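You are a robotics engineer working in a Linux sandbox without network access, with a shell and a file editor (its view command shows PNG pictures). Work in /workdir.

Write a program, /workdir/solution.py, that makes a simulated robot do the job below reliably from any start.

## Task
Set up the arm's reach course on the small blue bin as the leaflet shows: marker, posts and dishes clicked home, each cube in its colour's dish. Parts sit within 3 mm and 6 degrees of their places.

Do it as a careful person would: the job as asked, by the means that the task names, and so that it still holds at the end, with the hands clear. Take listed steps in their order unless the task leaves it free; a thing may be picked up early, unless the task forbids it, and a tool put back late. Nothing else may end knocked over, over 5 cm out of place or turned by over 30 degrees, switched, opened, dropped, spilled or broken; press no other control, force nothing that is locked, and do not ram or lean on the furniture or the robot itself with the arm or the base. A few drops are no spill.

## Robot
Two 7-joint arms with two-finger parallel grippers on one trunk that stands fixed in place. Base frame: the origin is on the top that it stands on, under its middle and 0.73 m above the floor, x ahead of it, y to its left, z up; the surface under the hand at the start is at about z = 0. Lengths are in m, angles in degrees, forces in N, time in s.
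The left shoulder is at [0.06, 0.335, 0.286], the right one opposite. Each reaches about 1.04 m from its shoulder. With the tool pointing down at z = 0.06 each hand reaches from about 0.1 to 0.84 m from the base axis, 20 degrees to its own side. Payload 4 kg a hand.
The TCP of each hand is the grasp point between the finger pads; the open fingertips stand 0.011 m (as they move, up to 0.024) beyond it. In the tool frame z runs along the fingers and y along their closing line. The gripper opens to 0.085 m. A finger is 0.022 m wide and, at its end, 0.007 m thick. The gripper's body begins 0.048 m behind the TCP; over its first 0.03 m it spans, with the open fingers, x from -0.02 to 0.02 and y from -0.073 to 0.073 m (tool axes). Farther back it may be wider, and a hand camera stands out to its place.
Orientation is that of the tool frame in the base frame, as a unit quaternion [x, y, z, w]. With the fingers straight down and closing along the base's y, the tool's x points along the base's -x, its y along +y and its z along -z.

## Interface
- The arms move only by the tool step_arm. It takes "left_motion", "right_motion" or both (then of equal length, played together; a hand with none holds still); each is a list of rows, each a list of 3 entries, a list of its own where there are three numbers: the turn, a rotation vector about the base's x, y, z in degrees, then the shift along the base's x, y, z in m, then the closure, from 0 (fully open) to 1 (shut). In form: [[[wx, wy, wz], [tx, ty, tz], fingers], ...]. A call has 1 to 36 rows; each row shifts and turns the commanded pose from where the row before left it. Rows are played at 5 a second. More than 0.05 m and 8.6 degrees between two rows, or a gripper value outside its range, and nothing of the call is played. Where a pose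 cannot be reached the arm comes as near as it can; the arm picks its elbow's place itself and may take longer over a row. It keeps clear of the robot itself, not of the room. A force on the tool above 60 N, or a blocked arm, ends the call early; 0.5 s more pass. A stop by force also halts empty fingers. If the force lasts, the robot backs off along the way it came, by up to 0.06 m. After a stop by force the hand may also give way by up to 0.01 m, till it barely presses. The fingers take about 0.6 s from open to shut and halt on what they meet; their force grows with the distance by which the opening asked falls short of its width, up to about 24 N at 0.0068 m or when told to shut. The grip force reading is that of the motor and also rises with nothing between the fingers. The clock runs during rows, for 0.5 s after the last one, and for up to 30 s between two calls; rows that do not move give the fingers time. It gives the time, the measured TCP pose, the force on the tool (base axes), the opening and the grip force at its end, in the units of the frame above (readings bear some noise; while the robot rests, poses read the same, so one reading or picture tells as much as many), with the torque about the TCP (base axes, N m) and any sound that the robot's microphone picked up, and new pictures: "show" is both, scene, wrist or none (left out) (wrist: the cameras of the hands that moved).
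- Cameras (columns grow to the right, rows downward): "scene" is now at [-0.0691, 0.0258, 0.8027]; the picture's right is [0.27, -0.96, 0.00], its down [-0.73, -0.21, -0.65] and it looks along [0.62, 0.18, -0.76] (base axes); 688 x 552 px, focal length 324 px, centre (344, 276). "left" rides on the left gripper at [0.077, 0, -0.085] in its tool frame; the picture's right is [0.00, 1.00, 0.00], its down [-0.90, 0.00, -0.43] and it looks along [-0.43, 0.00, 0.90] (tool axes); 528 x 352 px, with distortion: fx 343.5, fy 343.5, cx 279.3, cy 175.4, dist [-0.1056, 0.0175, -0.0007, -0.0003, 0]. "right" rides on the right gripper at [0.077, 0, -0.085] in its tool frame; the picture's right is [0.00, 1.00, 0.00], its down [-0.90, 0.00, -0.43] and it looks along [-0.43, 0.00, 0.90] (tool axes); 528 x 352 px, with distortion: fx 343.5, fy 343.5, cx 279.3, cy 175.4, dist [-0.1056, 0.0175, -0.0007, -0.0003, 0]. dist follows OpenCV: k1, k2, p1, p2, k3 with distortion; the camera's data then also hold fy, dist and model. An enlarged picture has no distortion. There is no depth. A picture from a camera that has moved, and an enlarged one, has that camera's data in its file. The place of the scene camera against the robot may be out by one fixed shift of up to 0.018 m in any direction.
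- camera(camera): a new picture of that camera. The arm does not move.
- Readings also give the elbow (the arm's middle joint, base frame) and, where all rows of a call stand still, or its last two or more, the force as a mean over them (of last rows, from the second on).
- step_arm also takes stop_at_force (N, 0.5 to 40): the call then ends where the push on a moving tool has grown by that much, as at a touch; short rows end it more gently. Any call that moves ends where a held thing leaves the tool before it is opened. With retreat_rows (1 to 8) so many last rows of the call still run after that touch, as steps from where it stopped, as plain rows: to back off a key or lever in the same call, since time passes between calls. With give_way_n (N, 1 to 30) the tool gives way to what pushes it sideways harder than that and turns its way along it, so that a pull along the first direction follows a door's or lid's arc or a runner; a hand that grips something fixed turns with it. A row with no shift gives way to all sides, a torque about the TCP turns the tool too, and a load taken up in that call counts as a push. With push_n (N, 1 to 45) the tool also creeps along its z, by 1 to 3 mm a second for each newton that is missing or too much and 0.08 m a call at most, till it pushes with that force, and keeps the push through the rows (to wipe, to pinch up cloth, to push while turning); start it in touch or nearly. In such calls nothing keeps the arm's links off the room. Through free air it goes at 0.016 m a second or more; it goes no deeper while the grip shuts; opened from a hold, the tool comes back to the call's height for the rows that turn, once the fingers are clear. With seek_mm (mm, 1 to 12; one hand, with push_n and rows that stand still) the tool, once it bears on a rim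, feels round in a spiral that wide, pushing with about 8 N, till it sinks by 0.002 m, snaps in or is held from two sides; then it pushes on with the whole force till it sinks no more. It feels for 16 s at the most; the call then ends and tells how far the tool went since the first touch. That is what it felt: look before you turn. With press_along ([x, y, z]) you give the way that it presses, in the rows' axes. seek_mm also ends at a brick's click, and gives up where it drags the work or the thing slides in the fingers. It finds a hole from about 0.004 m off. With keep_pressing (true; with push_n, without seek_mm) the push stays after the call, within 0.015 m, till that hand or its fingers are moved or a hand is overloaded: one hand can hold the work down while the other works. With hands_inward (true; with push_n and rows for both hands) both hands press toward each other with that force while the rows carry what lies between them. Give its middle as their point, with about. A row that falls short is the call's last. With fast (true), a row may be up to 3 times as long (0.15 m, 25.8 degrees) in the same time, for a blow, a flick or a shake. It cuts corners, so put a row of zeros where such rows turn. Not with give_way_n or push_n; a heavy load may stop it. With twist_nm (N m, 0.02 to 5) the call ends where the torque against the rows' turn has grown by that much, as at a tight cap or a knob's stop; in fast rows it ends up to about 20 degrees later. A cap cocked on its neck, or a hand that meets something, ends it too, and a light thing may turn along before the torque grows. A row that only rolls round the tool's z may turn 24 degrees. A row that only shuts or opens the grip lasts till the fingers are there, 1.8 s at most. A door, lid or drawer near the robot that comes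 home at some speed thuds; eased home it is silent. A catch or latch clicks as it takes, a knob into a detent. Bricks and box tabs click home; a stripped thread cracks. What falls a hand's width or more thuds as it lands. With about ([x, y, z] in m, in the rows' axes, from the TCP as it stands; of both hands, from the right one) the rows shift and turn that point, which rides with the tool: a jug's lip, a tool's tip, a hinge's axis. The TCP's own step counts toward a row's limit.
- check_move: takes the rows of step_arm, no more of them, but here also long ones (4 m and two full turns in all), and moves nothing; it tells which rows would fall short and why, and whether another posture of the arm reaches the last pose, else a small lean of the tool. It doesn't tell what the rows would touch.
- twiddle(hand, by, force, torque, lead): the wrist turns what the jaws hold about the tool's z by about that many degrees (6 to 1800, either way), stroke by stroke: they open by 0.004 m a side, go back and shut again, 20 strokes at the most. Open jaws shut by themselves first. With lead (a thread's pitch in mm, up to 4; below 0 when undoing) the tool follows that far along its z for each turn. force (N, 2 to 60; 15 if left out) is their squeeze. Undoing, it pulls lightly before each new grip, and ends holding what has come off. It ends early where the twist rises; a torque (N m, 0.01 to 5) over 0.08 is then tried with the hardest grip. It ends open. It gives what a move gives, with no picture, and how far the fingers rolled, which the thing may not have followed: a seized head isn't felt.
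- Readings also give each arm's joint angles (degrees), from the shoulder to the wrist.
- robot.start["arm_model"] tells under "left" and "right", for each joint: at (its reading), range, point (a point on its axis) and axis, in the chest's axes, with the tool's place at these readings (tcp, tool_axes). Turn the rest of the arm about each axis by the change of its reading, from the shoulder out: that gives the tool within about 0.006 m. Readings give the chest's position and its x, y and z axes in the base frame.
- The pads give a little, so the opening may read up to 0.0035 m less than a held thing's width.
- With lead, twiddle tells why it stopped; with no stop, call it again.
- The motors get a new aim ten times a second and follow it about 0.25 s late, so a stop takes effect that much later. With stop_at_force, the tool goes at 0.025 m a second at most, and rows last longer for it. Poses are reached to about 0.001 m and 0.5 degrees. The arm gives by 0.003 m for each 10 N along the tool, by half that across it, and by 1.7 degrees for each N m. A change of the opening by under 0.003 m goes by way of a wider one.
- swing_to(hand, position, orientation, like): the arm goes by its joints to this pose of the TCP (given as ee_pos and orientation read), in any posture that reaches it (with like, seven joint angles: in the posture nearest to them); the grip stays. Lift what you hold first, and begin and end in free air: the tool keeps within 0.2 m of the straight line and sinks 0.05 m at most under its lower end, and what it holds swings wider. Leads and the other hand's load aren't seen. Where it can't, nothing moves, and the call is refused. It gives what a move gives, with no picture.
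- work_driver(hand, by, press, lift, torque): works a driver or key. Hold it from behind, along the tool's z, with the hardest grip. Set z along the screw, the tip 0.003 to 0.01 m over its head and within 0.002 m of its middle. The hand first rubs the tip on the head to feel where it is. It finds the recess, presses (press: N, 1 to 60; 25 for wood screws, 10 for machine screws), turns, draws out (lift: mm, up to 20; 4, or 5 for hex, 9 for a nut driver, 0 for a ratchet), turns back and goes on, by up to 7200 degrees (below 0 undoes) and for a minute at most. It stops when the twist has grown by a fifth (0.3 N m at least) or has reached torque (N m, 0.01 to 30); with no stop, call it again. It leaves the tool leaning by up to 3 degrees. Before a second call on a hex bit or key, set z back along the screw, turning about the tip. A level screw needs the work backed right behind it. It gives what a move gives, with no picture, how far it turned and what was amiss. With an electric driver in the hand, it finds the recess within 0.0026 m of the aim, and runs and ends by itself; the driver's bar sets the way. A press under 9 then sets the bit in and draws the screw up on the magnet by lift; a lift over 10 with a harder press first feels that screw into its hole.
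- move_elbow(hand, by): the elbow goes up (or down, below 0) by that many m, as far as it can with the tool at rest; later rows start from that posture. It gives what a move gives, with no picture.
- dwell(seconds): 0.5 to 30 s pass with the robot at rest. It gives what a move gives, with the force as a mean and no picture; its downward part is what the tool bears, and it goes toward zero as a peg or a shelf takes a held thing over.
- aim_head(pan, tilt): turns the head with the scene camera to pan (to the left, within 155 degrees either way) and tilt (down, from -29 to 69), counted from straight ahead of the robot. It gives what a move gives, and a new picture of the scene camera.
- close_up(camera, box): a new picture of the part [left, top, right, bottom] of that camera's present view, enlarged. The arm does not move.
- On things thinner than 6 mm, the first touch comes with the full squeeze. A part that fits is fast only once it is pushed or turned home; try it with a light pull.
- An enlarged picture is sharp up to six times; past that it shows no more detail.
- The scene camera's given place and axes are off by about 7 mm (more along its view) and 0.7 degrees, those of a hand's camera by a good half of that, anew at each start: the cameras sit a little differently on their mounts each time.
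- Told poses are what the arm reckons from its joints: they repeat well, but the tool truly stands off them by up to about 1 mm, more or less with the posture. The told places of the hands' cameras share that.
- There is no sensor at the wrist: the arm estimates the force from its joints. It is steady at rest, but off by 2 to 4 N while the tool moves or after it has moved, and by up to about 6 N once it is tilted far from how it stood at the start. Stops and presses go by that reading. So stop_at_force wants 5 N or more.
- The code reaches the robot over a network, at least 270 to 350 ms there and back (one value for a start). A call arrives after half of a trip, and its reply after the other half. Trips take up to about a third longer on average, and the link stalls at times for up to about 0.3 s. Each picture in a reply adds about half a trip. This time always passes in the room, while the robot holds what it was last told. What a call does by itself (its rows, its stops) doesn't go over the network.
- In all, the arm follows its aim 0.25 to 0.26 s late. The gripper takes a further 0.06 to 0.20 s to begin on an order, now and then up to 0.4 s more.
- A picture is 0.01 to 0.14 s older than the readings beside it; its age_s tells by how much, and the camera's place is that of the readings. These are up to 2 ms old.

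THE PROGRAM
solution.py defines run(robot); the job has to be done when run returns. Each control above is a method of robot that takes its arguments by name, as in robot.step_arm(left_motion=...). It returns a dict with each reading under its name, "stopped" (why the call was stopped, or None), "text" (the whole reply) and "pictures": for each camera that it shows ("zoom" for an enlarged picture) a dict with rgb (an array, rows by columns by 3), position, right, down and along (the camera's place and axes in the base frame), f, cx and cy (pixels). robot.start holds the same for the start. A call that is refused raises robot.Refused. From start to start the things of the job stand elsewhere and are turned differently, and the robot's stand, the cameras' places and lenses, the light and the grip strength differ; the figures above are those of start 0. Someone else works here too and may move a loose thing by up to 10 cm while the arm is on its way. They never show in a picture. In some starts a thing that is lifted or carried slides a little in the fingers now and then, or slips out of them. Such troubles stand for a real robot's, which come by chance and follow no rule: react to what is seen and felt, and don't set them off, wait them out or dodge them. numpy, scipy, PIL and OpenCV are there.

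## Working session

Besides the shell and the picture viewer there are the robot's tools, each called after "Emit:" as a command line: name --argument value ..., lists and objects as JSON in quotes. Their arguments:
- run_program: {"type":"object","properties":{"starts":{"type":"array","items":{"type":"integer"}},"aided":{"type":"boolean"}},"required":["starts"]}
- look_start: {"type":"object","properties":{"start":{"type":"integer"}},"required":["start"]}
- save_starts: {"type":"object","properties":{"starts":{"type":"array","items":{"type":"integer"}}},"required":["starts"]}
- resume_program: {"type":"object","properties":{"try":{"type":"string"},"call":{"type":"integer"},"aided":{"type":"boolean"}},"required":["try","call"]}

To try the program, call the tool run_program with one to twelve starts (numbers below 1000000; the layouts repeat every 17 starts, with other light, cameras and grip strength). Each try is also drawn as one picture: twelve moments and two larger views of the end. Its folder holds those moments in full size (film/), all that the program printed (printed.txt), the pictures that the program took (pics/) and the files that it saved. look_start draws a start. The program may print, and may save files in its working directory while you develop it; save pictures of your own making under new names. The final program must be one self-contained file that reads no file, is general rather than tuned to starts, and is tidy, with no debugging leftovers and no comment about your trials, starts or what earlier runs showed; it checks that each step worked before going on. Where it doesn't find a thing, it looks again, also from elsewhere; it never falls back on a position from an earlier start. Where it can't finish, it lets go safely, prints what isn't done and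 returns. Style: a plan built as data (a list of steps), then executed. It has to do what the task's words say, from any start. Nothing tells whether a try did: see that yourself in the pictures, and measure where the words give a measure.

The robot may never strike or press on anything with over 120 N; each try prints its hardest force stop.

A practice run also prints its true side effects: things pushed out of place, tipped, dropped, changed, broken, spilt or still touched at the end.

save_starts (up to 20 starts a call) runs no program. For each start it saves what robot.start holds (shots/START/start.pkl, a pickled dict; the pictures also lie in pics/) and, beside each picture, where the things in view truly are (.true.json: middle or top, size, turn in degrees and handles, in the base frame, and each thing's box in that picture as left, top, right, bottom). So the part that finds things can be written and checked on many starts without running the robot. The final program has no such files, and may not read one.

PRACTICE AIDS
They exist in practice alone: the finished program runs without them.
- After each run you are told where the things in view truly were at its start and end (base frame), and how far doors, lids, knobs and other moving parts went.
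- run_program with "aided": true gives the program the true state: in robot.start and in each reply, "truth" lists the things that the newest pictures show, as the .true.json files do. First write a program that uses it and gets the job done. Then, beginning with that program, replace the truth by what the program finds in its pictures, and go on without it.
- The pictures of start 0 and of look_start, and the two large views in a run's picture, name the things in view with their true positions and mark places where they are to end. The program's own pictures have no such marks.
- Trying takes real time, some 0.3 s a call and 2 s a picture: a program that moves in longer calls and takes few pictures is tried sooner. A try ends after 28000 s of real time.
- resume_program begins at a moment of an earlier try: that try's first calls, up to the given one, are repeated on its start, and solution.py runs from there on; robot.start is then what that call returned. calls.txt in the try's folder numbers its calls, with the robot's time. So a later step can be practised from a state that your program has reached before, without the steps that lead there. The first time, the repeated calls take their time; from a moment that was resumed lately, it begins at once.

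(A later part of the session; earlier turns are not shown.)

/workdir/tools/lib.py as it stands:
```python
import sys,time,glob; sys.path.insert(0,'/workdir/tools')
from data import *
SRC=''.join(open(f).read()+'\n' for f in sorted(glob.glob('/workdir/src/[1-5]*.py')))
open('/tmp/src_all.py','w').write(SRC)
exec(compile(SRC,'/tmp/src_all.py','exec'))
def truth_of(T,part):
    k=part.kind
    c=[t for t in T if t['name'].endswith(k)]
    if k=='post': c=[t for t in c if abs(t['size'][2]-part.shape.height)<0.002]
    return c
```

```bash
cd /workdir && cat src/30_plan.py; cat tools/lg.sh; cat tools/summ.py; ls runs runs/*010* | head -50
```

```text
# ---------------------------------------------------------------- planning

class Arm:
    """One arm's kinematics, from the model that the robot tells, and the mount of its camera."""

    def __init__(self, start, side):
        model = start["arm_model"][side]
        axes, origin = np.array(start["chest axes"]).T, np.array(start["chest position"])
        self.side = side
        self.mount = None
        self.told = np.radians(model["at"])
        self.limits = np.radians(model["range"]).T
        self.points = np.array(model["point"]) @ axes.T + origin
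        self.axes = unit(np.array(model["axis"]) @ axes.T)
        self.tool = make_pose(Rotation.from_matrix(axes @ np.array(model["tool_axes"]).T).as_matrix(),
                              axes @ model["tcp"] + origin)
        tool, points, axes = (values[0] for values in self.forward(np.zeros((1, 7))))
        self.signs = np.sign(axes[:, 1] + axes[:, 2])
        self.stretched = tool[:3, :3]
        self.shoulder = np.append(points[0, :2], points[1, 2])
        self.upper, self.fore, self.hand = np.diff([*points[1::2, 2], tool[2, 3]])
        outward = np.sign(self.shoulder[1])
        self.parking = make_pose(turn("z", np.radians(-120 * outward)) @ TOOL_DOWN, (0.24, 0.62 * outward, 0.40))

    def forward(self, joints):
        """Tool poses, points on the joints and the joints' axes for rows of joint angles."""
        rotation, shift = np.tile(np.eye(3), (len(joints), 1, 1)), np.zeros((len(joints), 3))
        points, axes = [], []
        for point, axis, angle in zip(self.points, self.axes, (joints - self.told).T):
            points.append(rotation @ point + shift)
            axes.append(rotation @ axis)
            rotation = rotation @ Rotation.from_rotvec(angle[:, None] * axis).as_matrix()
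            shift = points[-1] - rotation @ point
        return make_pose(rotation, shift) @ self.tool, np.stack(points, 1), np.stack(axes, 1)

    def inverse(self, tools):
        """Joint angles with the elbow up for rows of tool poses, and the room (radians) left to the limits."""
        aims = tools[:, :3, 3].copy()
        for _ in range(3):
            reach = aims - self.hand * tools[:, :3, 2] - self.shoulder
            bend = np.arccos(np.clip(((reach ** 2).sum(1) - self.upper ** 2 - self.fore ** 2)
                                     / (2 * self.upper * self.fore), -1, 1))
            pan = np.arctan2(reach[:, 1], reach[:, 0])
            lift = (np.arctan2(np.hypot(reach[:, 0], reach[:, 1]), reach[:, 2])
                    - np.arctan2(self.fore * np.sin(bend), self.upper + self.fore * np.cos(bend)))
            wrist = (turn("z", pan) @ turn("y", lift + bend)).swapaxes(1, 2) @ tools[:, :3, :3] @ self.stretched.T
            pitch = np.arccos(np.clip(wrist[:, 2, 2], -1, 1))
            joints = self.signs * np.stack([pan, lift, 0 * pan, bend, np.arctan2(wrist[:, 1, 2], wrist[:, 0, 2]),
                                            pitch, np.arctan2(wrist[:, 2, 1], -wrist[:, 2, 0])], 1)
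            misses = tools[:, :3, 3] - self.forward(joints)[0][:, :3, 3]
            aims += misses
        room = np.minimum(joints - self.limits[0], self.limits[1] - joints).min(1)
        room = np.minimum.reduce([room, pitch - np.radians(12), bend - np.radians(12)])
        return joints, np.where(np.linalg.norm(misses, axis=1) < 0.008, room, -1)

    def balls(self, joints, hand, tools=None):
        """Centres (a set for each row of joints) and radii of the hand's balls, then of the arm's."""
        found, points, _ = self.forward(joints)
        shoulder, elbow, wrist = (points[:, None, k] for k in (1, 3, 5))
        shares = np.linspace(0.4, 1, 5)[:, None], np.linspace(0.15, 1, 7)[:, None]
        centres = [to_world(found if tools is None else tools, hand[:, :3]),
                   shoulder + shares[0] * (elbow - shoulder), elbow + shares[1] * (wrist - elbow)]
        return np.concatenate(centres, 1), np.concatenate([hand[:, 3], [0.05] * 4, [0.07], [0.05] * 6, [0.06]])


def finger_reach(opening):
    """How far the fingertips stand beyond the TCP."""
    return np.sqrt(0.057 ** 2 - (opening / 2 - 0.0051) ** 2) - 0.032


def both_sides(balls):
    balls = np.array(balls, float)
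    return np.concatenate([balls, balls[balls[:, 1] > 0] * (1, -1, 1, 1)])


def finger_balls(opening):
    """Balls (x, y, z, radius in the tool frame) that cover the fingers."""
    half, tip = opening / 2, finger_reach(opening)
    pads = [(x, half + 0.0035, tip - back, 0.0037) for x in (-0.0075, 0, 0.0075) for back in (0.0035, 0.015, 0.028)]
    return both_sides(pads + [(0, half + 0.008, tip - back, 0.007) for back in (0.014, 0.027)])


def body_balls(opening):
    """Balls that cover the rest of the hand and its cameras."""
    half, tip = opening / 2, finger_reach(opening)
    links = [(x, half + 0.008, tip - 0.044, 0.011) for x in (-0.006, 0.006)]
    links += list(np.linspace((0, half + 0.024, tip - 0.05, 0.012), (0, 0.060, -0.08, 0.014), 4))
    palm = [(0, 0.015, -0.068, 0.021), (0, 0.025, -0.09, 0.022), (-0.042, 0, -0.095, 0.019), (-0.042, 0, -0.112, 0.019)]
    stem = [(0, 0, z, 0.043) for z in np.linspace(-0.125, -0.265, 5)]
    cameras = [(0.081, 0, -0.098, 0.024), (0.055, 0, -0.112, 0.012), (0.062, 0, -0.155, 0.023), (0.062, 0.03, -0.155, 0.023)]
    return both_sides(links + palm + stem + cameras)


def hand_hulls(opening):
    """Sets of corners (tool frame) around the pads, knuckles and links, which the hand's camera can't see past."""
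    half, tip = opening / 2, finger_reach(opening)
    pad = [(half + out, tip - back) for out in (0, 0.008) for back in (0.0005, 0.038)]
    knuckle = [(half + out, tip - back) for out, back in ((0.007, 0.012), (0.016, 0.019), (0.021, 0.04), (0.002, 0.038),
                                                          (0.001, 0.06), (0.02, 0.06))]
    link = [(half + 0.010, tip - 0.042), (half + 0.028, tip - 0.042), (0.075, -0.075), (half + 0.005, tip - 0.07)]
    return [np.array([(x, side * y, z) for x in (-FINGER_HALF, FINGER_HALF) for y, z in corners])
            for corners in (pad, knuckle, link) for side in (-1, 1)]


def load_balls(part, grip):
    """Small balls on a held part; grip is its pose in the tool frame."""
    points = to_world(grip, part.shape.edges(np.array([1.0, 0, 0]))[0][::3])
    return np.concatenate([points, np.full(points.shape[:-1] + (1,), 0.002)], -1)


def clearance(obstacles, centres, radii, fingers=0):
    """The least gap beyond the margins for each set of balls, and the same but for fingers near a floor."""
    least = roomy = np.full(centres.shape[:-2], np.inf)
    for item in obstacles:
        gaps = item.shape.distance(to_local(item.pose, centres)) - radii - item.margin
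        least = np.minimum(least, gaps.min(-1))
        roomy = np.minimum(roomy, gaps[..., fingers * item.floor:].min(-1))
    return least, roomy


def find_route(arm, obstacles, hand, start, goal, barred):
    """Postures that lead clear of everything from start to goal, or None. Barred lists (from, to) pairs."""
    ends = np.array([start, goal])
    tools = arm.forward(ends)[0]
    slack = clearance(obstacles, *arm.balls(ends, hand))[0] - 0.002

    def clear(first, second):
        joints = np.linspace(first, second, int(3 + np.abs(second - first).sum() / 0.03))
        away = cdist(arm.forward(joints)[0][:, :3, 3], tools[:, :3, 3])
        wanted = np.minimum((slack + 0.2 * away).min(1), 0.02)
        return ((clearance(obstacles, *arm.balls(joints, hand))[0] >= wanted).all()
                and not any(np.abs(np.array(pair) - [first, second]).max() < 0.05 for pair in barred))

    random = np.random.default_rng(len(barred))
    raised, room = arm.inverse(np.concatenate([shifted(tools, UP * height) for height in (0.04, 0.08, 0.15, 0.25)]))
    between = np.linspace(start, goal, 7)
    lifted = [between - np.eye(7)[1] * angle for angle in (0.15, 0.3, 0.5)]
    scattered = np.repeat(lifted[1], 12, 0) + random.normal(0, 0.3, (84, 7))
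    nodes = np.clip(np.concatenate([raised[room > 0.05], *lifted, scattered]), *(arm.limits + [[0.05], [-0.05]]))
    nodes = np.concatenate([ends, nodes[clearance(obstacles, *arm.balls(nodes, hand))[0] > 0]])
    places = arm.forward(nodes)[0][:, :3, 3]
    lengths = 0.3 + cdist(nodes, nodes, "chebyshev") + 0.15 * cdist(nodes, nodes, "cityblock") + 3 * cdist(places, places)
    checked = {}
    while len(checked) < 600:
        before = dijkstra(lengths, indices=0, return_predecessors=True)[1]
        if before[1] < 0:
            break
        route = [1]
        while route[0] != 0:
            route.insert(0, before[route[0]])
        for leg in zip(route, route[1:]):
            checked[leg] = checked.get(leg) or clear(*nodes[list(leg)])
            if not checked[leg]:
                lengths[leg] = np.inf
                break
        else:
            return nodes[route]
    return None


def approach(tools):
    """The way out from tool poses: straight up by LIFT, then back along the fingers to the hover pose."""
    up = LIFT * np.array([0, 0.5, 1, 1, 1, 1])[:, None]
    back = BACK / 3 * np.array([0, 0, 0, 1, 2, 3])[:, None]
    tools = tools[..., None, :, :]
    return shifted(tools, up * UP - back * tools[..., :3, 2])


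def serving_costs(arm, world, part, tools, grips, spare, leeway=0.0):
    """How awkward it is to take or leave the part at each tool pose; infinite where it can't be done."""
    ways = approach(tools)
    count = ways.shape[1]
    joints, room = arm.inverse(ways.reshape(-1, 4, 4))
    joints, room = joints.reshape(-1, count, 7), room.reshape(-1, count).min(1)
    usable = (room > 0.06 - 25 * leeway) & (np.ptp(joints, axis=1).max(1) < 0.9) & (tilt_of(tools) > 170 - STEEPEST)
    costs = np.full(len(tools), np.inf)
    if usable.any():
        ways, grips, obstacles = ways[usable], grips[usable], world.obstacles(without=part)
        fingers = np.concatenate([finger_balls(part.width), finger_balls(part.width + spare)])
        hand = np.concatenate([fingers, body_balls(part.width + spare)])
        balls = arm.balls(joints[usable].reshape(-1, 7), hand, ways.reshape(-1, 4, 4))
        least, roomy = (gaps.reshape(-1, count).min(1) for gaps in clearance(obstacles, *balls, len(fingers)))
        load = to_world(ways[:, 2:] @ grips[:, None], load_balls(part, np.eye(4))[:, :3])
        carried = clearance(obstacles, load, 0.001)[0].min(1)
        middles = to_world(ways[:, 0] @ grips, part.shape.middle[None])[:, 0]
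        blind = sum(hidden(obstacles, middles, to_world(ways[:, k], CAMERA_PLACE[None])[:, 0]) for k in (2, -1))
        costs[usable] = np.where((least > -leeway) & (carried > -leeway),
                                 2.5 * ramp(roomy, 0.018, 0) ** 2 + ramp(carried, 0.008, 0) + 2.0 * blind
                                 + ramp(room[usable], 0.35, 0.06), np.inf)
    return costs, joints[:, -1]


def spun(part, pose):
    """The poses that look the same as this one and keep the y axis, along which the fingers close, level."""
    poses = pose @ make_pose(turn("z", part.shape.spins))
    return poses[np.abs(poses[:, 2, 1]) < 0.3]


# Pick and place are tool poses; grip is the part's pose in the tool frame.
Move = namedtuple("Move", "cost arm pick grip spare place")


def pick_options(arm, world, part, pose, joints, style):
    """For each lean of the tool against the part, the best way to take it in a style."""
    shape, reach, opening = part.shape, finger_reach(part.width), part.width + style.spare
    leans = np.radians(np.arange(-180, 180, 10))
    rotations = turn("z", np.radians(style.twist)) @ TOOL_DOWN @ turn("y", leans) @ turn("x", np.radians(style.roll))
    lowest = {"dish": 0.005, "cube": 0.011}.get(part.kind, max(PEG + 0.004, shape.height - 0.046))
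    heights = np.where(np.cos(leans) > 0.2, lowest + 0.010 * np.cos(leans) + FINGER_HALF * np.abs(np.sin(leans)),
                       shape.middle[2])
    bases = spun(part, pose)
    tools = bases[:, None] @ make_pose(rotations, heights[:, None] * UP - (reach - 0.010) * rotations[:, :, 2])
    corners = [(x, side * opening / 2, reach) for x in (-FINGER_HALF, FINGER_HALF) for side in (-1, 1)]
    short = world.floor(to_world(pose, shape.middle)) + 0.002 - to_world(tools, corners)[..., 2].min(-1)
    tools = shifted(tools, np.maximum(short, style.higher)[..., None] * UP)
    grips = np.linalg.inv(tools) @ bases[:, None]

    axis = to_world(grips, np.linspace(shape.low, shape.high, 40)[:, None] * UP)
    padded = (np.abs(axis[..., 0]) < FINGER_HALF) & (axis[..., 2] < reach) & (axis[..., 2] > reach - 0.037)
    contact = padded.mean(-1) * (shape.high - shape.low) / min(shape.high - shape.low, 0.016)
    hand = np.concatenate([finger_balls(opening) + (0, 0, 0, 0.005), body_balls(opening)])
    free = (shape.distance(to_world(np.linalg.inv(grips), hand[:, :3])) - hand[:, 3]).min(-1)
    costs = (2 * ramp(contact, 1, 0.5) + 8 * np.abs(bases[:, None, 2, 1]) + 1.2 * (leans - 0.1) ** 2
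             + 0.8 * np.radians(180 - tilt_of(tools)) ** 2 + 200 * style.higher + 0.06 * np.hypot(style.twist, style.roll))
    tried = (contact > 0.5) & (free > -0.003) & (tilt_of(tools) > 179 - STEEPEST)
    costs[~tried] = np.inf
    if tried.any():
        serving, postures = serving_costs(arm, world, part, tools[tried], grips[tried], style.spare)
        costs[tried] += serving + 0.25 * np.abs(postures - joints).max(1) + 0.1 * np.abs(postures[:, 6])
    return [Move(costs[best, k], arm, tools[best, k], grips[best, k], style.spare, None)
            for k, best in enumerate(costs.argmin(0)) if costs[best, k] < np.inf]


def place_options(move, world, part, goals):
    """The move, completed for each of the goals that it can serve. The cheapest come first."""
    tools = goals @ np.linalg.inv(move.grip)
    costs, postures = serving_costs(move.arm, world, part, tools, np.broadcast_to(move.grip, tools.shape), LET_GO)
    costs += 0.2 * np.abs(postures - move.arm.inverse(move.pick[None])[0]).max(1)
    return [move._replace(cost=move.cost + costs[k], place=tools[k]) for k in np.argsort(costs) if costs[k] < np.inf]


def direct_move(picks, world, part):
    """The cheapest of the picks that can take the part straight to its place, or None."""
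    best = None
    for pick in picks:
        if best is not None and pick.cost > best.cost:
            break
        for move in place_options(pick, world, part, spun(part, world.landing(part)))[:1]:
            best = move if best is None or move.cost < best.cost else best
    return best


def side_moves(picks, world, part):
    """Moves that set the part down on a free spot of the table, upright if possible."""
    cells = table_cells(world)
    cells = cells[Delaunay(np.array(world.table_spots)[:, :2]).find_simplex(cells[:, :2]) >= 0]
    room = gap([item for item in world.obstacles(without=part) if item is not TABLE], cells + 0.015 * UP)
    costs = 3 * ramp(room, 0.10, 0.04) + 4 * np.linalg.norm(cells - part.middle, axis=1)
    spots = []
    for k in np.argsort(costs):
        if room[k] > 0.04 and len(spots) < 4 and all(np.linalg.norm(cells[k] - other) > 0.07 for other in spots):
            spots.append(cells[k])
    tilts = [0] if part.kind == "cube" else [0, resting_tilt(part), -resting_tilt(part)]
    rotations = [turn("z", yaw) @ turn("y", tilt) for yaw in np.radians(np.arange(0, 360, 30)) for tilt in tilts]
    goals = np.reshape([resting_pose(part.shape, rotation, cell) for cell in spots for rotation in rotations], (-1, 4, 4))
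    moves = [move for pick in picks[:12] if spots for move in place_options(pick, world, part, goals)[:4]]
    return sorted(moves, key=lambda move: move.cost + tilt_of(move.place @ move.grip) / 30)


def can_carry(move, world, part):
    """Whether there is a route for the held part from the pick to the place."""
    hand = np.concatenate([finger_balls(part.width), body_balls(part.width), load_balls(part, move.grip)])
    ends = move.arm.inverse(approach(np.array([move.pick, move.place]))[:, -1])[0]
    return find_route(move.arm, world.obstacles(without=part) + [LOW_AIR], hand, *ends, []) is not None


def table_cells(world):
    """Points 3 cm apart on what is level around the plate."""
    x, y = np.mgrid[-0.6:0.6:0.03, -0.6:0.6:0.03].reshape(2, -1)
    cells = to_world(world.plate, np.column_stack([x, y, 0 * x])[np.hypot(x, y) < 0.6])
    cells[:, 2] = world.floor(cells)
    return cells


def best_view(arm, world, hand, joints, target, distance, points, weights, earlier=()):
    """The tool pose whose camera looks at target and sees the most weight of the points, or None.

    It keeps to small moves, or, with earlier views given, to turns unlike theirs.
    """
    sides = [(0, 0)] + list(itertools.product(np.radians(np.arange(0, 360, 45)), np.radians([18, 36])))
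    rolls = turn("z", np.radians(np.arange(0, 360, 30)))
    obstacles, covers = world.obstacles(), world.fixtures()
    best, best_worth = None, 0
    for bearing, lean in sides:
        rotations = turn("z", bearing) @ turn("y", lean) @ TOOL_DOWN @ rolls @ turn("x", np.radians(-7))
        eye = target + distance * turn("z", bearing) @ turn("y", lean) @ UP
        tools = make_pose(rotations, eye) @ np.linalg.inv(make_pose(CAMERA_AXES, CAMERA_PLACE))
        postures, room = arm.inverse(tools)
        usable = (room > 0.1) & (clearance(obstacles, *arm.balls(postures, hand, tools))[0] > 0.015)
        if not usable.any():
            continue
        x, y, depth = np.moveaxis((points - eye) @ rotations, -1, 0)
        shown = (np.abs(x) < 0.68 * depth) & (np.abs(y) < 0.45 * depth) & ((y < 0.17 * depth) | (np.abs(x) < 0.28 * depth))
        seen = (shown & (depth < 0.6) & ~hidden(covers, points, eye)) @ weights / weights.sum()
        worth = seen * (1 - 0.3 * lean) * (1 - 0.06 * np.abs(postures - joints).max(1))
        if len(earlier):
            alike = np.einsum("nij,mij->nm", tools[:, :3, :3], np.array(earlier)[:, :3, :3]).max(1)
            worth = seen * (0.2 + np.arccos(np.clip((alike - 1) / 2, 0, 1)))
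        if (worth * usable).max() > best_worth:
            best, best_worth = tools[(worth * usable).argmax()], (worth * usable).max()
    return best
#!/bin/bash
# lg.sh run 'start pattern' nlines
sed -n "/$2/,\$p" /workdir/runs/$1/log.txt | sed -E -e 's/stopped in row ([0-9]+) \((left|right) hand\): /r\1 /' -e 's/it sank and bears again, or is held from two sides; the comm/SANK/' -e 's/the force on the tool changed by as much as was asked; the c[a-z]*/STOP/' -e 's/step_arm //' -e 's/true-est\(part axes\)/t-e/' -e 's/np.float64//g' -e 's/, /,/g' -e "s/'stop_at_force': /s/" | awk '/  look[0-9]/{printf "[%s]",substr($2,5); next} {print}' | cut -c1-${4:-175} | head -${3:-60}
"""summ.py RUN : compact summary of a batch"""
import sys,re; sys.path.insert(0,'/workdir/tools')
from lib import *
def judge(T):
    """T: truth things at the end -> offsets from the places in the plate's frame"""
    pl=[t for t in T if t['name']=='peg plate'][0]; W=World(build_kit())
    best=None
    for flip in (0,180):
        W.plate=level_pose(*pl['centre'][:2],PLATE_TOP,np.radians(pl['yaw']+flip)); out=[]
        for p in W.parts.values():
            g=to_world(W.goal(p),[0,0,p.shape.height/2]); c=[t for t in T if t['name'].endswith(p.kind)]
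            if not c: out.append((p.name,999,0,0)); continue
            t=min(c,key=lambda t:np.linalg.norm(g-t['centre']))
            out.append((p.name,1000*np.linalg.norm(g-t['centre']),t.get('tilt',0),abs((t.get('yaw',pl['yaw'])-pl['yaw']+45)%90-45) if p.kind=='cube' else 0))
        if best is None or sum(o[1] for o in out)<sum(o[1] for o in best): best=out
    return best
if __name__=='__main__':
  for d in sorted(glob.glob(f'/workdir/runs/{sys.argv[1]}_*'),key=lambda d:int(d.split('start')[1])):
    L=open(d+'/log.txt').read().split('\n'); L=[l for l in L if l.strip()]
    n=lambda k:sum(k in l for l in L)
    print('##',d[14:],'t',L[-1][:6],'looks',n('  look'),'moves',n(' move '),'side',n('SIDE'),'seeks',n("{'push_n'"),'replan',n('REPLAN'),'lost',n('LOST'),'slid',sum(('slid-' in l) for l in L),'right' if n('calibrated right') else '')
    step=''
    for l in L:
        if '==' in l: step=l.split('==')[1].split('#')[0].replace('put in the ','').strip()
        if any(k in l for k in('SETBACK','Error','REFUSED','SIDE','posture differs','short by')) or ('heard' in l and 'heard None' not in l and 'heard snap' not in l): print('   ',step,'|',re.sub(r'stopped in row . \(\w+ hand\): ','',l)[:170])
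    fs=sorted(glob.glob(d+'/look*.pkl'))
    for f in fs[::-1][:6]:
        T=pickle.load(open(f,'rb'))['truth']
        if T and any(t['name']=='peg plate' for t in T) and sum(t['name'].endswith('cube') for t in T)>=3:
            print('    end',f[-7:-4],' '.join('%s%s:%.1f/%d%s'%(o[0][0],o[0].split()[1][0].upper(),o[1],o[2],'/%d'%o[3] if 'cube' in o[0] else '') for o in judge(T))); break
runs:
002_start1
003_start0
004_start0
004_start13
004_start6
005_start14
006_start14
007_start0
008_start19
008_start20
008_start21
008_start22
008_start24
008_start25
009_start0
009_start12
009_start2
009_start6
010_start0
010_start1
010_start12
010_start6

runs/010_start0:
calls.txt
film
film.png
log.txt
look001.pkl
look002.pkl
look003.pkl
look004.pkl
look005.pkl
look006.pkl
look007.pkl
look008.pkl
look009.pkl
look010.pkl
look011.pkl
look012.pkl
look013.pkl
look014.pkl
look015.pkl
look016.pkl
look017.pkl
look018.pkl
look019.pkl
look020.pkl
look021.pkl
```

```bash
cd /workdir && OMP_NUM_THREADS=1 python3 tools/summ.py 010; tools/lg.sh 010_start0 'put in the start marker' 230 170
```

```text
## 010_start0 t 1142.4 looks 133 moves 19 side 0 seeks 12 replan 0 lost 1 slid 2 
    find the leaflet's stand |   13.8    swing posture differs [  -6.    1.    0.   76.   18.  111. -109.] [   8.    0.   13.   76.   18.  111. -109.]
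    orange dish |  484.5 !! SETBACK the orange dish does not click in
    orange dish |  567.9 !! SETBACK the orange dish does not click in
    orange dish |  648.4 !! SETBACK the orange dish does not click in
    orange dish |  729.7 !! SETBACK the orange dish does not click in
    orange dish |  811.3 !! SETBACK the orange dish does not click in
    yellow cube |  971.6 !! SETBACK the hand was stopped on its way
    yellow cube | 1014.2 !! SETBACK the hand was stopped on its way
    yellow cube | 1057.2 !! SETBACK the hand was stopped on its way
    yellow cube | 1099.8 !! SETBACK the hand was stopped on its way
    yellow cube | 1142.4 !! SETBACK the hand was stopped on its way
    end 133 sM:3.0/0 yP:2.1/0 gP:2.9/0 oP:2.9/0 pP:2.8/0 yD:2.1/0 gD:2.9/0 oD:67.7/1 pD:2.8/1 yC:1.4/0/0 gC:100.6/0/0 oC:95.5/0/0 pC:150.1/0/0
## 010_start1 t 1169.9 looks 167 moves 17 side 1 seeks 9 replan 2 lost 5 slid 4 right
    start marker |  175.3  move start marker right lean138 cost16.5 spare20 SIDE [ 0.46 -0.08  0.03]
    yellow post |  345.9 !! SETBACK the yellow post does not click in
    yellow dish |  605.8 !! SETBACK the yellow dish does not click in
    pink dish |  805.6 !! SETBACK the pink dish does not click in
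    pink dish |  828.0 !! SETBACK the pink dish cannot be reached
    pink dish |  943.6 !! SETBACK the pink dish was not found
    pink dish |  955.1 !! SETBACK the pink dish cannot be reached
    pink dish | 1067.0 !! SETBACK the pink dish was not found
    pink cube | 1169.9 !! SETBACK the pink dish is not in its place
    pink cube | 1169.9 !! SETBACK the pink dish is not in its place
    pink cube | 1169.9 !! SETBACK the pink dish is not in its place
    pink cube | 1169.9 !! SETBACK the pink dish is not in its place
    pink cube | 1169.9 !! SETBACK the pink dish is not in its place
    end 167 sM:3.1/0 yP:3.1/0 gP:2.5/0 oP:3.3/0 pP:3.8/3 yD:3.1/0 gD:2.5/0 oD:3.3/0 pD:63.0/0 yC:2.5/0/0 gC:3.4/0/0 oC:3.9/0/0 pC:62.1/0/0
## 010_start6 t 1156.6 looks 126 moves 17 side 0 seeks 20 replan 1 lost 2 slid 0 
    green dish |  435.1 !! SETBACK the green dish does not click in
    green dish |  440.3    #189 step_arm ['left hand out of reach, approached as far as the arm can: row 8 (row 8: joint 6 at its end (1 is at the shoulder); short by 0.014 m and 0.0 degr
    green dish |  516.7 !! SETBACK the green dish does not click in
    orange dish |  668.3 !! SETBACK the orange dish does not click in
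    orange dish |  750.0 !! SETBACK the orange dish does not click in
    orange dish |  830.8 !! SETBACK the orange dish does not click in
    orange dish |  911.6 !! SETBACK the orange dish does not click in
    orange dish |  991.2 !! SETBACK the orange dish does not click in
    pink dish | 1084.3 !! SETBACK the pink dish does not click in
    end 126 sM:3.5/0 yP:3.0/0 gP:2.8/2 oP:2.9/0 pP:2.1/1 yD:3.0/0 gD:1.4/2 oD:67.0/2 pD:2.1/2 yC:363.7/0/34 gC:296.3/0/10 oC:373.0/0/10 pC:348.3/0/10
## 010_start12 t 1095.0 looks 124 moves 17 side 0 seeks 20 replan 0 lost 0 slid 3 
    orange dish |  402.9 !! SETBACK the orange dish does not click in
    orange dish |  483.7 !! SETBACK the orange dish does not click in
    orange dish |  564.1 !! SETBACK the orange dish does not click in
    orange dish |  644.8 !! SETBACK the orange dish does not click in
    pink dish |  765.1 !! SETBACK the pink dish does not click in
    pink dish |  847.6 !! SETBACK the pink dish does not click in
    pink dish |  929.2 !! SETBACK the pink dish does not click in
    pink dish | 1012.0 !! SETBACK the pink dish does not click in
    pink dish | 1095.0 !! SETBACK the pink dish does not click in
    end 124 sM:2.2/0 yP:3.6/0 gP:2.8/0 oP:2.8/0 pP:2.8/1 yD:3.6/0 gD:2.8/0 oD:3.7/0 pD:12.2/1 yC:346.9/0/40 gC:297.8/0/40 oC:387.9/0/40 pC:357.1/0/8
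 127.8 == put in the start marker #43 cpu19
 127.8  move start marker left lean0 cost1.0 spare16 
[018] 134.7    aim ok s0.91 at[0.435,0.001,0.015] err[-1.4,-0.9,0.0] tilt0.0/0 moved [-1.2,-2.9,0.0]
[019] 139.4    aim ok s0.91 at[0.435,0.001,0.015] err[-1.4,-1.5,0.0] tilt0.0/0 moved [0.0,-0.6,0.0]
 143.9    closed 0.0316 23.9 [0.5,0.6,0.2]
[020] 143.9    noted [0.64] z0.1 trim-0.45 t-e[1.5,0.3,0.0] tilt0.0/1
[021] 150.5    plate True 11 [0.0,-1.1,-0.9] 0.02 z0.1331
 150.5    grip [0.56,0.57,0.63] slid0.0 t-e[1.4,0.1,-0.3] tilt0.1/1
[022] 155.3    plate True 6 [-0.5,-0.2,-0.0] 0.05 z0.1331
 155.3    grip [0.7,0.68,0.67] slid0.0 t-e[1.7,0.4,0.3] tilt0.0/1
 161.1    #58 {s17} r15 the force on the tool changed by as much as was asked; the  heard snap [] F [-0.4,0.5,2.8] w 0.0316
 161.1    pressed start marker True vs goal [0.4,-0.8,0.0]
[023] 165.2    plate True 10 [0.3,0.3,0.0] -0.03 z0.1331
 165.2    sits start marker True [0.86] [0.3,0.9] at[0.687,0.196,0.136] err[-0.2,-0.9,0.1] tilt0.9/1
 165.2 == put in the yellow post #61 cpu21
 165.2  move yellow post left lean-30 cost1.1 spare16 
[024] 172.2    aim ok s0.84 at[0.598,0.034,0.025] err[-1.2,-0.9,0.0] tilt0.0/0 moved [-0.2,-1.9,0.0]
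[025] 176.7    aim ok s0.84 at[0.598,0.034,0.025] err[-0.9,-0.7,0.0] tilt0.0/0 moved [0.3,0.3,0.0]
 180.7    closed 0.0149 24.1 [1.9,1.9,2.9]
[026] 180.7    noted [0.69] z-0.3 trim0.00 t-e[0.5,-0.3,0.0] tilt0.0/0
[027] 186.9    plate True 12 [0.2,1.3,-0.0] 0.03 z0.1331
 186.9    grip [0.77,0.73,0.73] slid0.0 t-e[1.0,0.3,-0.6] tilt0.1/0
[028] 191.9    plate True 8 [-0.2,-0.3,0.2] 0.04 z0.1332
 191.9    grip [0.8,0.77,0.79] slid0.0 t-e[0.9,0.3,0.5] tilt0.0/0
 197.0    #78 {s17} r12 the force on the tool changed by as much as was asked; the  heard None [] F [1.6,-0.2,2.2] w 0.0149
 197.0    pressed yellow post False vs goal [0.3,-1.0,3.1]
 206.3    #79 {'push_n': 24} r8 SANK heard snap ['[-0.0016,-0.0066,-0.0039]'] F [1.6,1.7,1.5] w 0.0149
[029] 206.3    plate True 6 [-1.3,-5.9,-0.2] -0.12 z0.1331
 210.4    #82 {s17} r7 STOP heard None [] F [2.7,1.1,2.9] w 0.0149
 210.4    pressed yellow post True vs goal [0.2,-0.6,-0.4]
[030] 214.3    plate True 12 [0.3,-0.2,0.0] -0.07 z0.1331
 214.3    sits yellow post True [0.97] [0.6,1.8] at[0.589,0.159,0.146] err[-0.8,-0.4,0.1] tilt1.8/1
 214.3 == put in the green post #85 cpu23
 214.3  move green post left lean-10 cost0.5 spare16 
[031] 219.6    aim ok s0.91 at[0.453,0.101,0.038] err[-0.0,-1.0,0.0] tilt0.0/0 moved [1.3,-1.0,0.0]
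[032] 224.3    aim ok s0.91 at[0.453,0.102,0.038] err[0.0,-0.4,0.0] tilt0.0/0 moved [0.1,0.6,0.0]
 228.3    closed 0.0149 23.8 [1.6,2.8,1.1]
[033] 228.3    noted [0.59] z-0.6 trim0.00 t-e[0.4,-0.0,-0.0] tilt0.0/0
[034] 235.0    plate True 11 [0.7,-0.8,0.0] -0.02 z0.1331
 235.0    grip [0.8,0.81,0.8] slid0.0 t-e[-0.0,0.4,0.0] tilt0.0/0
[035] 239.8    plate True 8 [-0.1,-0.1,0.1] 0.03 z0.1332
 239.8    grip [0.79,0.8,0.8] slid0.0 t-e[0.4,-0.3,0.6] tilt0.1/0
 245.1    #101 {s17} r13 the force on the tool changed by as much as was asked; the  heard snap [] F [0.8,1.4,-3.1] w 0.0149
 245.1    pressed green post True vs goal [0.0,0.4,0.0]
[036] 249.7    plate True 10 [-0.4,-0.1,-0.1] 0.15 z0.1330
 249.7    sits green post True [0.97] [0.2,0.8] at[0.62,0.254,0.153] err[-0.0,-0.6,0.0] tilt0.8/0
 249.7 == put in the orange post #104 cpu25
 249.7  move orange post left lean-20 cost0.8 spare16 
[037] 256.1    aim ok s0.91 at[0.341,0.235,0.045] err[-0.9,-1.2,0.0] tilt0.0/0 moved [1.0,0.5,0.0]
[038] 260.6    aim ok s0.91 at[0.341,0.235,0.045] err[-0.7,-0.7,0.0] tilt0.0/0 moved [0.3,0.5,0.0]
 264.6    closed 0.0149 23.8 [0.9,1.3,2.1]
[039] 264.6    noted [0.75] z0.2 trim0.00 t-e[0.7,-0.0,-0.0] tilt0.0/0
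[040] 270.4    plate True 10 [-0.0,0.8,0.0] -0.01 z0.1331
 270.4    grip [0.79,0.82,0.81] slid0.0 t-e[0.8,-0.4,0.1] tilt0.2/0
[041] 275.1    plate True 6 [-0.2,0.0,0.1] 0.03 z0.1332
 275.1    grip [0.88,0.87,0.88] slid0.0 t-e[0.4,-0.1,0.5] tilt0.1/0
 280.8    #119 {s17} r14 the force on the tool changed by as much as was asked; the  heard snap [] F [0.5,2.4,2.3] w 0.0149
 280.8    pressed orange post True vs goal [0.3,0.0,-0.3]
[042] 284.3    plate True 10 [0.4,0.0,-0.1] -0.04 z0.1331
 284.3    sits orange post True [0.96] [0.8,1.3] at[0.524,0.223,0.16] err[-0.1,-1.4,0.1] tilt1.3/0
 284.3 == put in the pink post #122 cpu26
 284.3  move pink post left lean0 cost0.4 spare16 
[043] 289.4    aim ok s0.96 at[0.415,0.146,0.052] err[-0.7,-1.2,0.0] tilt0.0/0 moved [-0.0,-0.1,0.0]
[044] 293.9    aim ok s0.96 at[0.415,0.146,0.052] err[-0.8,-1.4,0.0] tilt0.0/0 moved [-0.2,-0.2,0.0]
 298.0    closed 0.0149 23.4 [0.7,1.4,0.8]
[045] 298.0    noted [0.86] z-0.2 trim0.00 t-e[1.6,0.1,-0.0] tilt0.0/0
[046] 304.6    plate True 7 [0.4,0.0,-0.1] -0.02 z0.1330
 304.6    grip [0.84,0.83,0.85] slid0.0 t-e[1.6,0.5,0.1] tilt0.3/0
[047] 309.4    plate True 5 [-0.2,-0.3,0.0] 0.00 z0.1331
 309.4    grip [0.88,0.86,0.88] slid0.0 t-e[0.9,0.5,-0.4] tilt0.4/0
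 314.7    #138 {s17} r12 the force on the tool changed by as much as was asked; the  heard None [] F [1.8,0.9,-4.4] w 0.0149
 314.7    pressed pink post False vs goal [0.3,-1.0,1.4]
 317.6    #139 {'push_n': 24} r8 SANK heard snap ['[0.0005,-0.001,-0.0013]'] F [-0.8,1.1,0.8] w 0.0149
[048] 317.6    plate True 4 [-0.0,-0.2,0.0] 0.07 z0.1331
 321.6    #142 {s17} r6 STOP heard None [] F [1.4,0.4,0.5] w 0.0149
 321.6    pressed pink post True vs goal [0.6,-0.1,0.0]
[049] 325.3    plate True 6 [0.1,0.4,-0.0] -0.01 z0.1330
 325.3    sits pink post True [0.81] [3.1,5.0] at[0.523,0.284,0.167] err[-0.3,-3.6,-0.1] tilt5.0/0
[050] 341.6    plate True 4 [-0.9,-0.4,-0.0] -0.02 z0.1330
 341.6    sits pink post True [0.88] [0.4,0.7] at[0.522,0.287,0.167] err[-1.0,-0.7,0.0] tilt0.7/0
 341.6 == put in the yellow dish #149 cpu28
 341.6  move yellow dish left lean0 cost0.5 spare16 
[051] 346.6    aim ok s0.88 at[0.695,0.478,0.012] err[-1.1,-1.2,0.0] tilt0.0/0 moved [-2.9,-0.4,0.0]
[052] 351.3    aim ok s0.88 at[0.695,0.478,0.012] err[-1.1,-0.7,0.0] tilt0.0/0 moved [-0.1,0.6,0.0]
 355.8    closed 0.0532 23.7 [1.0,0.0,1.5]
[053] 355.8    noted [0.75] z0.7 trim0.56 t-e[0.3,0.1,-0.0] tilt0.0/1
[054] 362.6    plate True 6 [-0.7,0.2,0.0] 0.06 z0.1330
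 362.6    grip [0.8,0.79,0.79] slid0.0 t-e[1.1,-0.2,0.3] tilt0.1/1
 362.6    base yellow post True [0.9] [0.4,1.6] at[0.589,0.159,0.146] err[-0.4,-0.2,0.0] tilt1.6/0
[055] 367.5    plate True 4 [0.1,0.1,0.0] -0.03 z0.1330
 367.5    grip [0.89,0.87,0.87] slid0.0 t-e[0.5,-0.3,0.8] tilt0.1/1
 367.5    base yellow post True [0.55] [1.2,5.1] at[0.588,0.159,0.146] err[-1.0,0.2,-0.0] tilt5.1/0
 373.2    #165 {s17} r14 the force on the tool changed by as much as was asked; the  heard snap [] F [2.2,0.8,1.4] w 0.0532
 373.2    pressed yellow dish True vs goal [-0.2,0.2,-0.3]
[056] 376.8    plate True 5 [-0.3,-0.8,-0.0] 0.03 z0.1330
 376.8    sits yellow dish True [0.89] [1.0,1.4] at[0.588,0.158,0.173] err[0.1,-0.7,-0.1] tilt1.4/1
 376.8 == put in the green dish #168 cpu30
 376.8  move green dish left lean-20 cost1.0 spare16 
[057] 382.9    aim ok s0.80 at[0.824,0.267,0.012] err[-0.7,-0.5,0.0] tilt0.0/0 moved [-1.3,-0.5,0.0]
[058] 387.7    aim ok s0.80 at[0.825,0.267,0.012] err[-0.5,-0.5,0.0] tilt0.0/0 moved [0.2,0.0,0.0]
 392.5    closed 0.0524 24.2 [1.3,1.1,0.8]
[059] 392.5    noted [0.73] z0.3 trim0.51 t-e[0.0,-0.7,0.0] tilt0.0/1
[060] 398.0    plate True 7 [1.2,-1.0,0.0] -0.06 z0.1330
 398.0    grip [0.66,0.68,0.72] slid0.0 t-e[0.1,0.1,-0.3] tilt0.2/1
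 398.0    base green post True [0.94] [0.7,1.4] at[0.62,0.254,0.153] err[-0.1,0.0,0.0] tilt1.4/0
[061] 402.8    plate True 5 [-0.1,0.7,0.0] -0.05 z0.1331
 402.8    grip [0.73,0.67,0.72] slid0.0 t-e[-0.8,-0.2,0.4] tilt0.3/1
 402.8    base green post True [0.89] [0.6,1.3] at[0.62,0.255,0.153] err[-0.1,0.7,0.1] tilt1.3/0
 408.5    #184 {s17} r14 the force on the tool changed by as much as was asked; the  heard snap [] F [2.3,-0.4,1.6] w 0.0524
 408.5    pressed green dish True vs goal [0.8,1.4,-0.0]
 411.9    #186 {s17} r7 STOP heard None [] F [2.0,2.4,0.1] w 0.0524
 411.9    pressed green dish True vs goal [0.5,0.3,-0.3]
[062] 416.2    plate True 6 [0.1,-0.7,-0.0] 0.03 z0.1330
 416.2    sits green dish True [0.94] [0.3,1.1] at[0.62,0.254,0.187] err[0.7,-0.5,0.0] tilt1.1/1
 416.2 == put in the orange dish #189 cpu32
 416.2  move orange dish left lean-10 cost0.6 spare16 
[063] 422.5    aim ok s0.89 at[0.603,0.434,0.012] err[0.4,-0.6,0.0] tilt0.0/0 moved [1.4,0.8,0.0]
[064] 427.2    aim ok s0.89 at[0.603,0.435,0.012] err[0.0,-0.3,0.0] tilt0.0/0 moved [-0.4,0.3,0.0]
 433.3    closed 0.0521 23.9 [0.6,1.7,-0.2]
[065] 433.3    noted [0.73] z0.6 trim-0.03 t-e[-0.3,-0.3,0.0] tilt0.0/0
[066] 439.8    plate True 6 [-0.2,1.0,-0.0] 0.03 z0.1330
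 439.8    grip [0.75,0.74,0.75] slid0.0 t-e[-0.1,0.1,-0.1] tilt0.1/0
 439.8    base orange post True [0.93] [0.5,0.7] at[0.524,0.223,0.16] err[-0.3,-0.3,0.0] tilt0.7/0
[067] 444.6    plate True 6 [0.2,0.5,0.1] 0.01 z0.1331
 444.6    grip [0.81,0.8,0.81] slid0.0 t-e[-0.0,0.4,0.6] tilt0.1/0
 444.6    base orange post True [0.77] [2.9,6.0] at[0.524,0.225,0.16] err[-0.0,2.4,-0.1] tilt6.0/0
 449.3    #206 {s17} r9 STOP heard None [] F [0.1,2.2,1.8] w 0.0521
 449.3    pressed orange dish False vs goal [0.6,5.0,9.6]
 466.7    #207 {'push_n': 24} None heard None ['[-0.0009,-0.0001,-0.0001]'] F [1.0,0.3,6.4] w 0.0521
[068] 466.7    plate True 7 [-0.1,-1.2,0.1] -0.05 z0.1332
 484.5    #209 {'push_n': 30} None heard None ['[-0.0006,-0.001,0.0]'] F [1.1,1.3,8.6] w 0.0521
[069] 484.5    plate True 7 [-0.7,-2.0,-0.0] -0.10 z0.1331
 484.5 !! SETBACK the orange dish does not click in
 504.9  move orange dish left lean0 cost0.3 spare16 
[070] 508.6    aim ok s0.83 at[0.649,0.453,0.012] err[0.2,-0.6,0.0] tilt0.0/0 moved [-0.0,-0.2,0.0]
[071] 513.2    aim ok s0.83 at[0.649,0.454,0.012] err[0.3,-0.4,0.0] tilt0.0/0 moved [0.2,0.2,0.0]
 517.6    closed 0.0529 23.9 [-0.6,1.3,0.2]
[072] 517.6    noted [0.78] z0.8 trim0.02 t-e[-0.4,-0.3,-0.0] tilt0.0/0
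[073] 523.1    plate True 7 [0.4,-0.4,-0.1] -0.03 z0.1330
 523.1    grip [0.7,0.7,0.7] slid0.0 t-e[-1.0,0.7,0.3] tilt0.0/0
 523.1    base orange post True [0.83] [3.2,6.5] at[0.524,0.222,0.16] err[1.1,2.4,-0.1] tilt6.5/1
[074] 527.9    plate True 7 [-0.0,0.1,0.1] -0.01 z0.1331
 527.9    grip [0.8,0.8,0.8] slid0.0 t-e[-0.2,-0.1,0.5] tilt0.1/0
 527.9    base orange post False [] [3.2,6.5] at[0.524,0.223,0.16] err[1.1,2.5,-0.1] tilt6.5/1
 532.6    #233 {s17} r9 STOP heard None [] F [0.1,2.7,0.2] w 0.0529
 532.6    pressed orange dish False vs goal [2.4,6.9,8.5]
 550.1    #234 {'push_n': 24} None heard None ['[-0.0005,-0.001,-0.0002]'] F [1.7,3.0,8.5] w 0.0529
[075] 550.1    plate True 6 [-0.8,-2.9,0.0] -0.10 z0.1331
 567.9    #236 {'push_n': 30} None heard None ['[-0.0011,-0.0007,-0.0003]'] F [1.3,1.9,8.2] w 0.0529
[076] 567.9    plate True 6 [-0.8,-3.9,0.0] -0.07 z0.1331
 567.9 !! SETBACK the orange dish does not click in
 582.9    #242 {s5} r6 STOP heard None [] F [0.6,1.3,2.1] w 0.0529
 586.6  move orange dish left lean-0 cost0.3 spare16 
[077] 589.5    aim ok s0.83 at[0.651,0.442,0.012] err[0.1,0.3,0.0] tilt0.0/0 moved [2.4,-3.9,0.0]
[078] 594.0    aim ok s0.83 at[0.651,0.443,0.012] err[-0.2,0.7,0.0] tilt0.0/0 moved [-0.3,0.4,0.0]
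 598.3    closed 0.0529 23.9 [-0.1,1.7,0.4]
[079] 598.3    noted [0.78] z0.7 trim-0.05 t-e[0.3,0.3,0.0] tilt0.0/0
[080] 603.9    plate True 6 [-0.3,-0.0,-0.1] -0.02 z0.1330
 603.9    grip [0.81,0.81,0.81] slid0.0 t-e[0.2,0.5,0.1] tilt0.2/0
 603.9    base orange post True [0.79] [3.1,6.3] at[0.52,0.215,0.16] err[-1.0,2.2,-0.1] tilt6.3/1
[081] 608.7    plate True 4 [-0.3,0.4,0.0] 0.00 z0.1330
 608.7    grip [0.77,0.77,0.76] slid0.0 t-e[0.2,0.4,-0.1] tilt0.3/0
 608.7    base orange post False [] [3.1,6.3] at[0.52,0.216,0.16] err[-1.3,2.7,-0.1] tilt6.3/1
 613.2    #259 {s17} r9 STOP heard None [] F [-0.6,0.6,1.1] w 0.0529
 613.2    pressed orange dish False vs goal [-3.0,5.0,9.6]
 630.7    #260 {'push_n': 24} None heard None ['[-0.0013,-0.0004,-0.0002]'] F [-0.5,1.7,7.4] w 0.0529
[082] 630.7    plate True 4 [-0.0,-1.5,0.0] -0.06 z0.1330
 648.4    #262 {'push_n': 30} None heard None ['[-0.0007,-0.0004,-0.0001]'] F [1.6,0.2,7.4] w 0.0529
[083] 648.4    plate True 4 [-0.6,-2.1,-0.0] -0.08 z0.1330
 648.4 !! SETBACK the orange dish does not click in
 663.5    #268 {s5} r5 STOP heard None [] F [-0.5,1.0,1.9] w 0.0529
 667.7  move orange dish left lean-0 cost0.3 spare16 
[084] 670.5    aim ok s0.85 at[0.649,0.442,0.012] err[-0.1,-0.6,0.0] tilt0.0/0 moved [0.7,-0.5,0.0]
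[085] 675.0    aim ok s0.85 at[0.649,0.443,0.012] err[-0.3,0.0,0.0] tilt0.0/0 moved [-0.2,0.7,0.0]
 679.6    closed 0.0529 23.7 [1.9,1.6,2.2]
[086] 679.6    noted [0.79] z0.8 trim0.12 t-e[0.2,0.2,-0.0] tilt0.0/0
[087] 685.1    plate True 6 [0.2,-0.1,-0.0] 0.01 z0.1330
 685.1    grip [0.78,0.78,0.78] slid0.0 t-e[0.3,0.1,0.2] tilt0.3/0
 685.1    base orange post True [0.73] [1.4,2.9] at[0.52,0.211,0.16] err[-0.9,0.8,-0.0] tilt2.9/0
[088] 689.9    plate True 4 [-0.0,0.3,0.0] -0.00 z0.1330
 689.9    grip [0.8,0.81,0.81] slid0.0 t-e[0.4,-0.5,0.5] tilt0.3/0
 689.9    base orange post True [0.74] [2.2,4.5] at[0.52,0.212,0.16] err[-1.3,1.6,-0.1] tilt4.5/0
 694.4    #285 {s17} r9 STOP heard None [] F [0.4,1.2,2.6] w 0.0529
 694.4    pressed orange dish False vs goal [-0.5,2.8,9.7]
 712.0    #286 {'push_n': 24} None heard None ['[-0.0008,-0.0002,-0.0001]'] F [-0.5,0.8,6.8] w 0.0529
[089] 712.0    plate True 4 [-0.6,-1.4,0.0] -0.11 z0.1330
 729.7    #288 {'push_n': 30} None heard None ['[-0.0005,-0.0004,-0.0001]'] F [1.0,1.3,8.8] w 0.0529
[090] 729.7    plate True 4 [-0.2,-1.6,-0.0] -0.10 z0.1330
 729.7 !! SETBACK the orange dish does not click in
 749.8  move orange dish left lean-0 cost0.3 spare16 
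[091] 752.6    aim ok s0.87 at[0.649,0.439,0.012] err[-0.3,0.4,0.0] tilt0.0/0 moved [0.3,-0.4,0.0]
[092] 757.2    aim ok s0.87 at[0.649,0.44,0.012] err[-0.2,0.6,0.0] tilt0.0/0 moved [0.1,0.2,0.0]
 761.4    closed 0.0529 23.6 [1.1,2.4,0.4]
[093] 761.4    noted [0.74] z0.4 trim-0.07 t-e[-0.2,0.1,0.0] tilt0.0/0
[094] 766.9    plate True 6 [-0.0,-0.7,-0.0] 0.02 z0.1330
 766.9    grip [0.57,0.58,0.6] slid-1.1 t-e[0.0,-0.0,0.9] tilt0.0/0
 766.9    base orange post True [0.92] [0.6,0.8] at[0.52,0.207,0.16] err[-0.3,-0.3,0.0] tilt0.8/0
[095] 771.7    plate True 4 [-0.1,0.3,0.0] -0.01 z0.1330
 771.7    grip [0.67,0.68,0.68] slid0.0 t-e[-0.6,0.2,1.0] tilt0.0/0
 771.7    base orange post True [0.74] [3.0,6.3] at[0.518,0.209,0.16] err[-1.6,2.1,-0.1] tilt6.3/0
 776.3    #312 {s17} r9 STOP heard None [] F [0.4,0.9,2.4] w 0.0529
 776.3    pressed orange dish False vs goal [-2.7,5.2,8.8]
 793.6    #313 {'push_n': 24} None heard None ['[-0.0001,-0.0002,-0.0001]'] F [-0.3,1.8,7.2] w 0.0529
[096] 793.6    plate True 4 [-0.3,-0.9,-0.0] -0.09 z0.1330
 811.3    #315 {'push_n': 30} None heard None ['[-0.0007,-0.001,-0.0002]'] F [0.7,1.9,8.9] w 0.0529
[097] 811.3    plate True 4 [-0.2,-1.5,0.0] -0.10 z0.1330
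 811.3 !! SETBACK the orange dish does not click in
 831.4 == put in the pink dish #324 cpu40
 831.4  move pink dish left lean10 cost0.5 spare16 
[098] 836.5    aim ok s0.97 at[0.77,0.372,0.012] err[0.7,-0.8,0.0] tilt0.0/0 moved [-0.8,0.4,0.0]
[099] 841.4    aim ok s0.97 at[0.769,0.373,0.012] err[0.4,-0.4,0.0] tilt0.0/0 moved [-0.3,0.4,0.0]
 846.2    closed 0.0524 24.1 [1.4,2.9,-0.2]
[100] 846.2    noted [0.79] z0.8 trim-0.17 t-e[-0.6,0.1,-0.0] tilt0.0/0
[101] 852.2    plate True 7 [0.9,-1.7,-0.0] 0.00 z0.1330
 852.2    grip [0.65,0.65,0.65] slid0.0 t-e[-0.3,-0.1,-0.1] tilt0.3/1
 852.2    base pink post True [0.97] [0.7,0.7] at[0.52,0.268,0.167] err[-0.1,-0.1,0.0] tilt0.7/0
[102] 857.0    plate True 2 [-0.1,0.6,-0.0] -0.01 z0.1330
 857.0    grip [0.66,0.67,0.67] slid0.0 t-e[-0.7,-0.4,-0.1] tilt0.3/1
 857.0    base pink post False [] [0.7,0.7] at[0.52,0.269,0.167] err[-0.1,0.6,0.0] tilt0.7/0
 862.4    #339 {s17} r13 the force on the tool changed by as much as was asked; the  heard snap [] F [0.6,0.8,2.5] w 0.0524
 862.4    pressed pink dish True vs goal [0.3,0.6,-0.1]
[103] 866.0    plate True 7 [0.1,-0.6,0.0] 0.02 z0.1330
 866.0    sits pink dish True [1.0] [1.4,1.7] at[0.52,0.268,0.215] err[-0.0,-0.6,0.0] tilt1.7/1
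 866.0 == put in the yellow cube #342 cpu42
 866.0  move yellow cube left lean30 cost1.2 spare16 
[104] 875.9    aim ok s0.88 at[0.92,0.281,0.016] err[-0.7,-0.5,-0.5] tilt0.0/0 dyaw1 moved [-0.9,-1.5,0.0]
[105] 880.6    aim ok s0.88 at[0.921,0.281,0.016] err[0.0,-0.7,-0.5] tilt0.0/0 dyaw0 moved [0.7,-0.2,0.0]
 884.8    closed 0.0313 23.7 [1.1,1.2,2.4]
[106] 884.8    noted [0.34] z-0.3 trim0.00 t-e[-0.0,0.3,0.5] tilt0.0/0
[107] 891.1    plate True 4 [-2.2,-0.5,-0.0] -0.05 z0.1330
```

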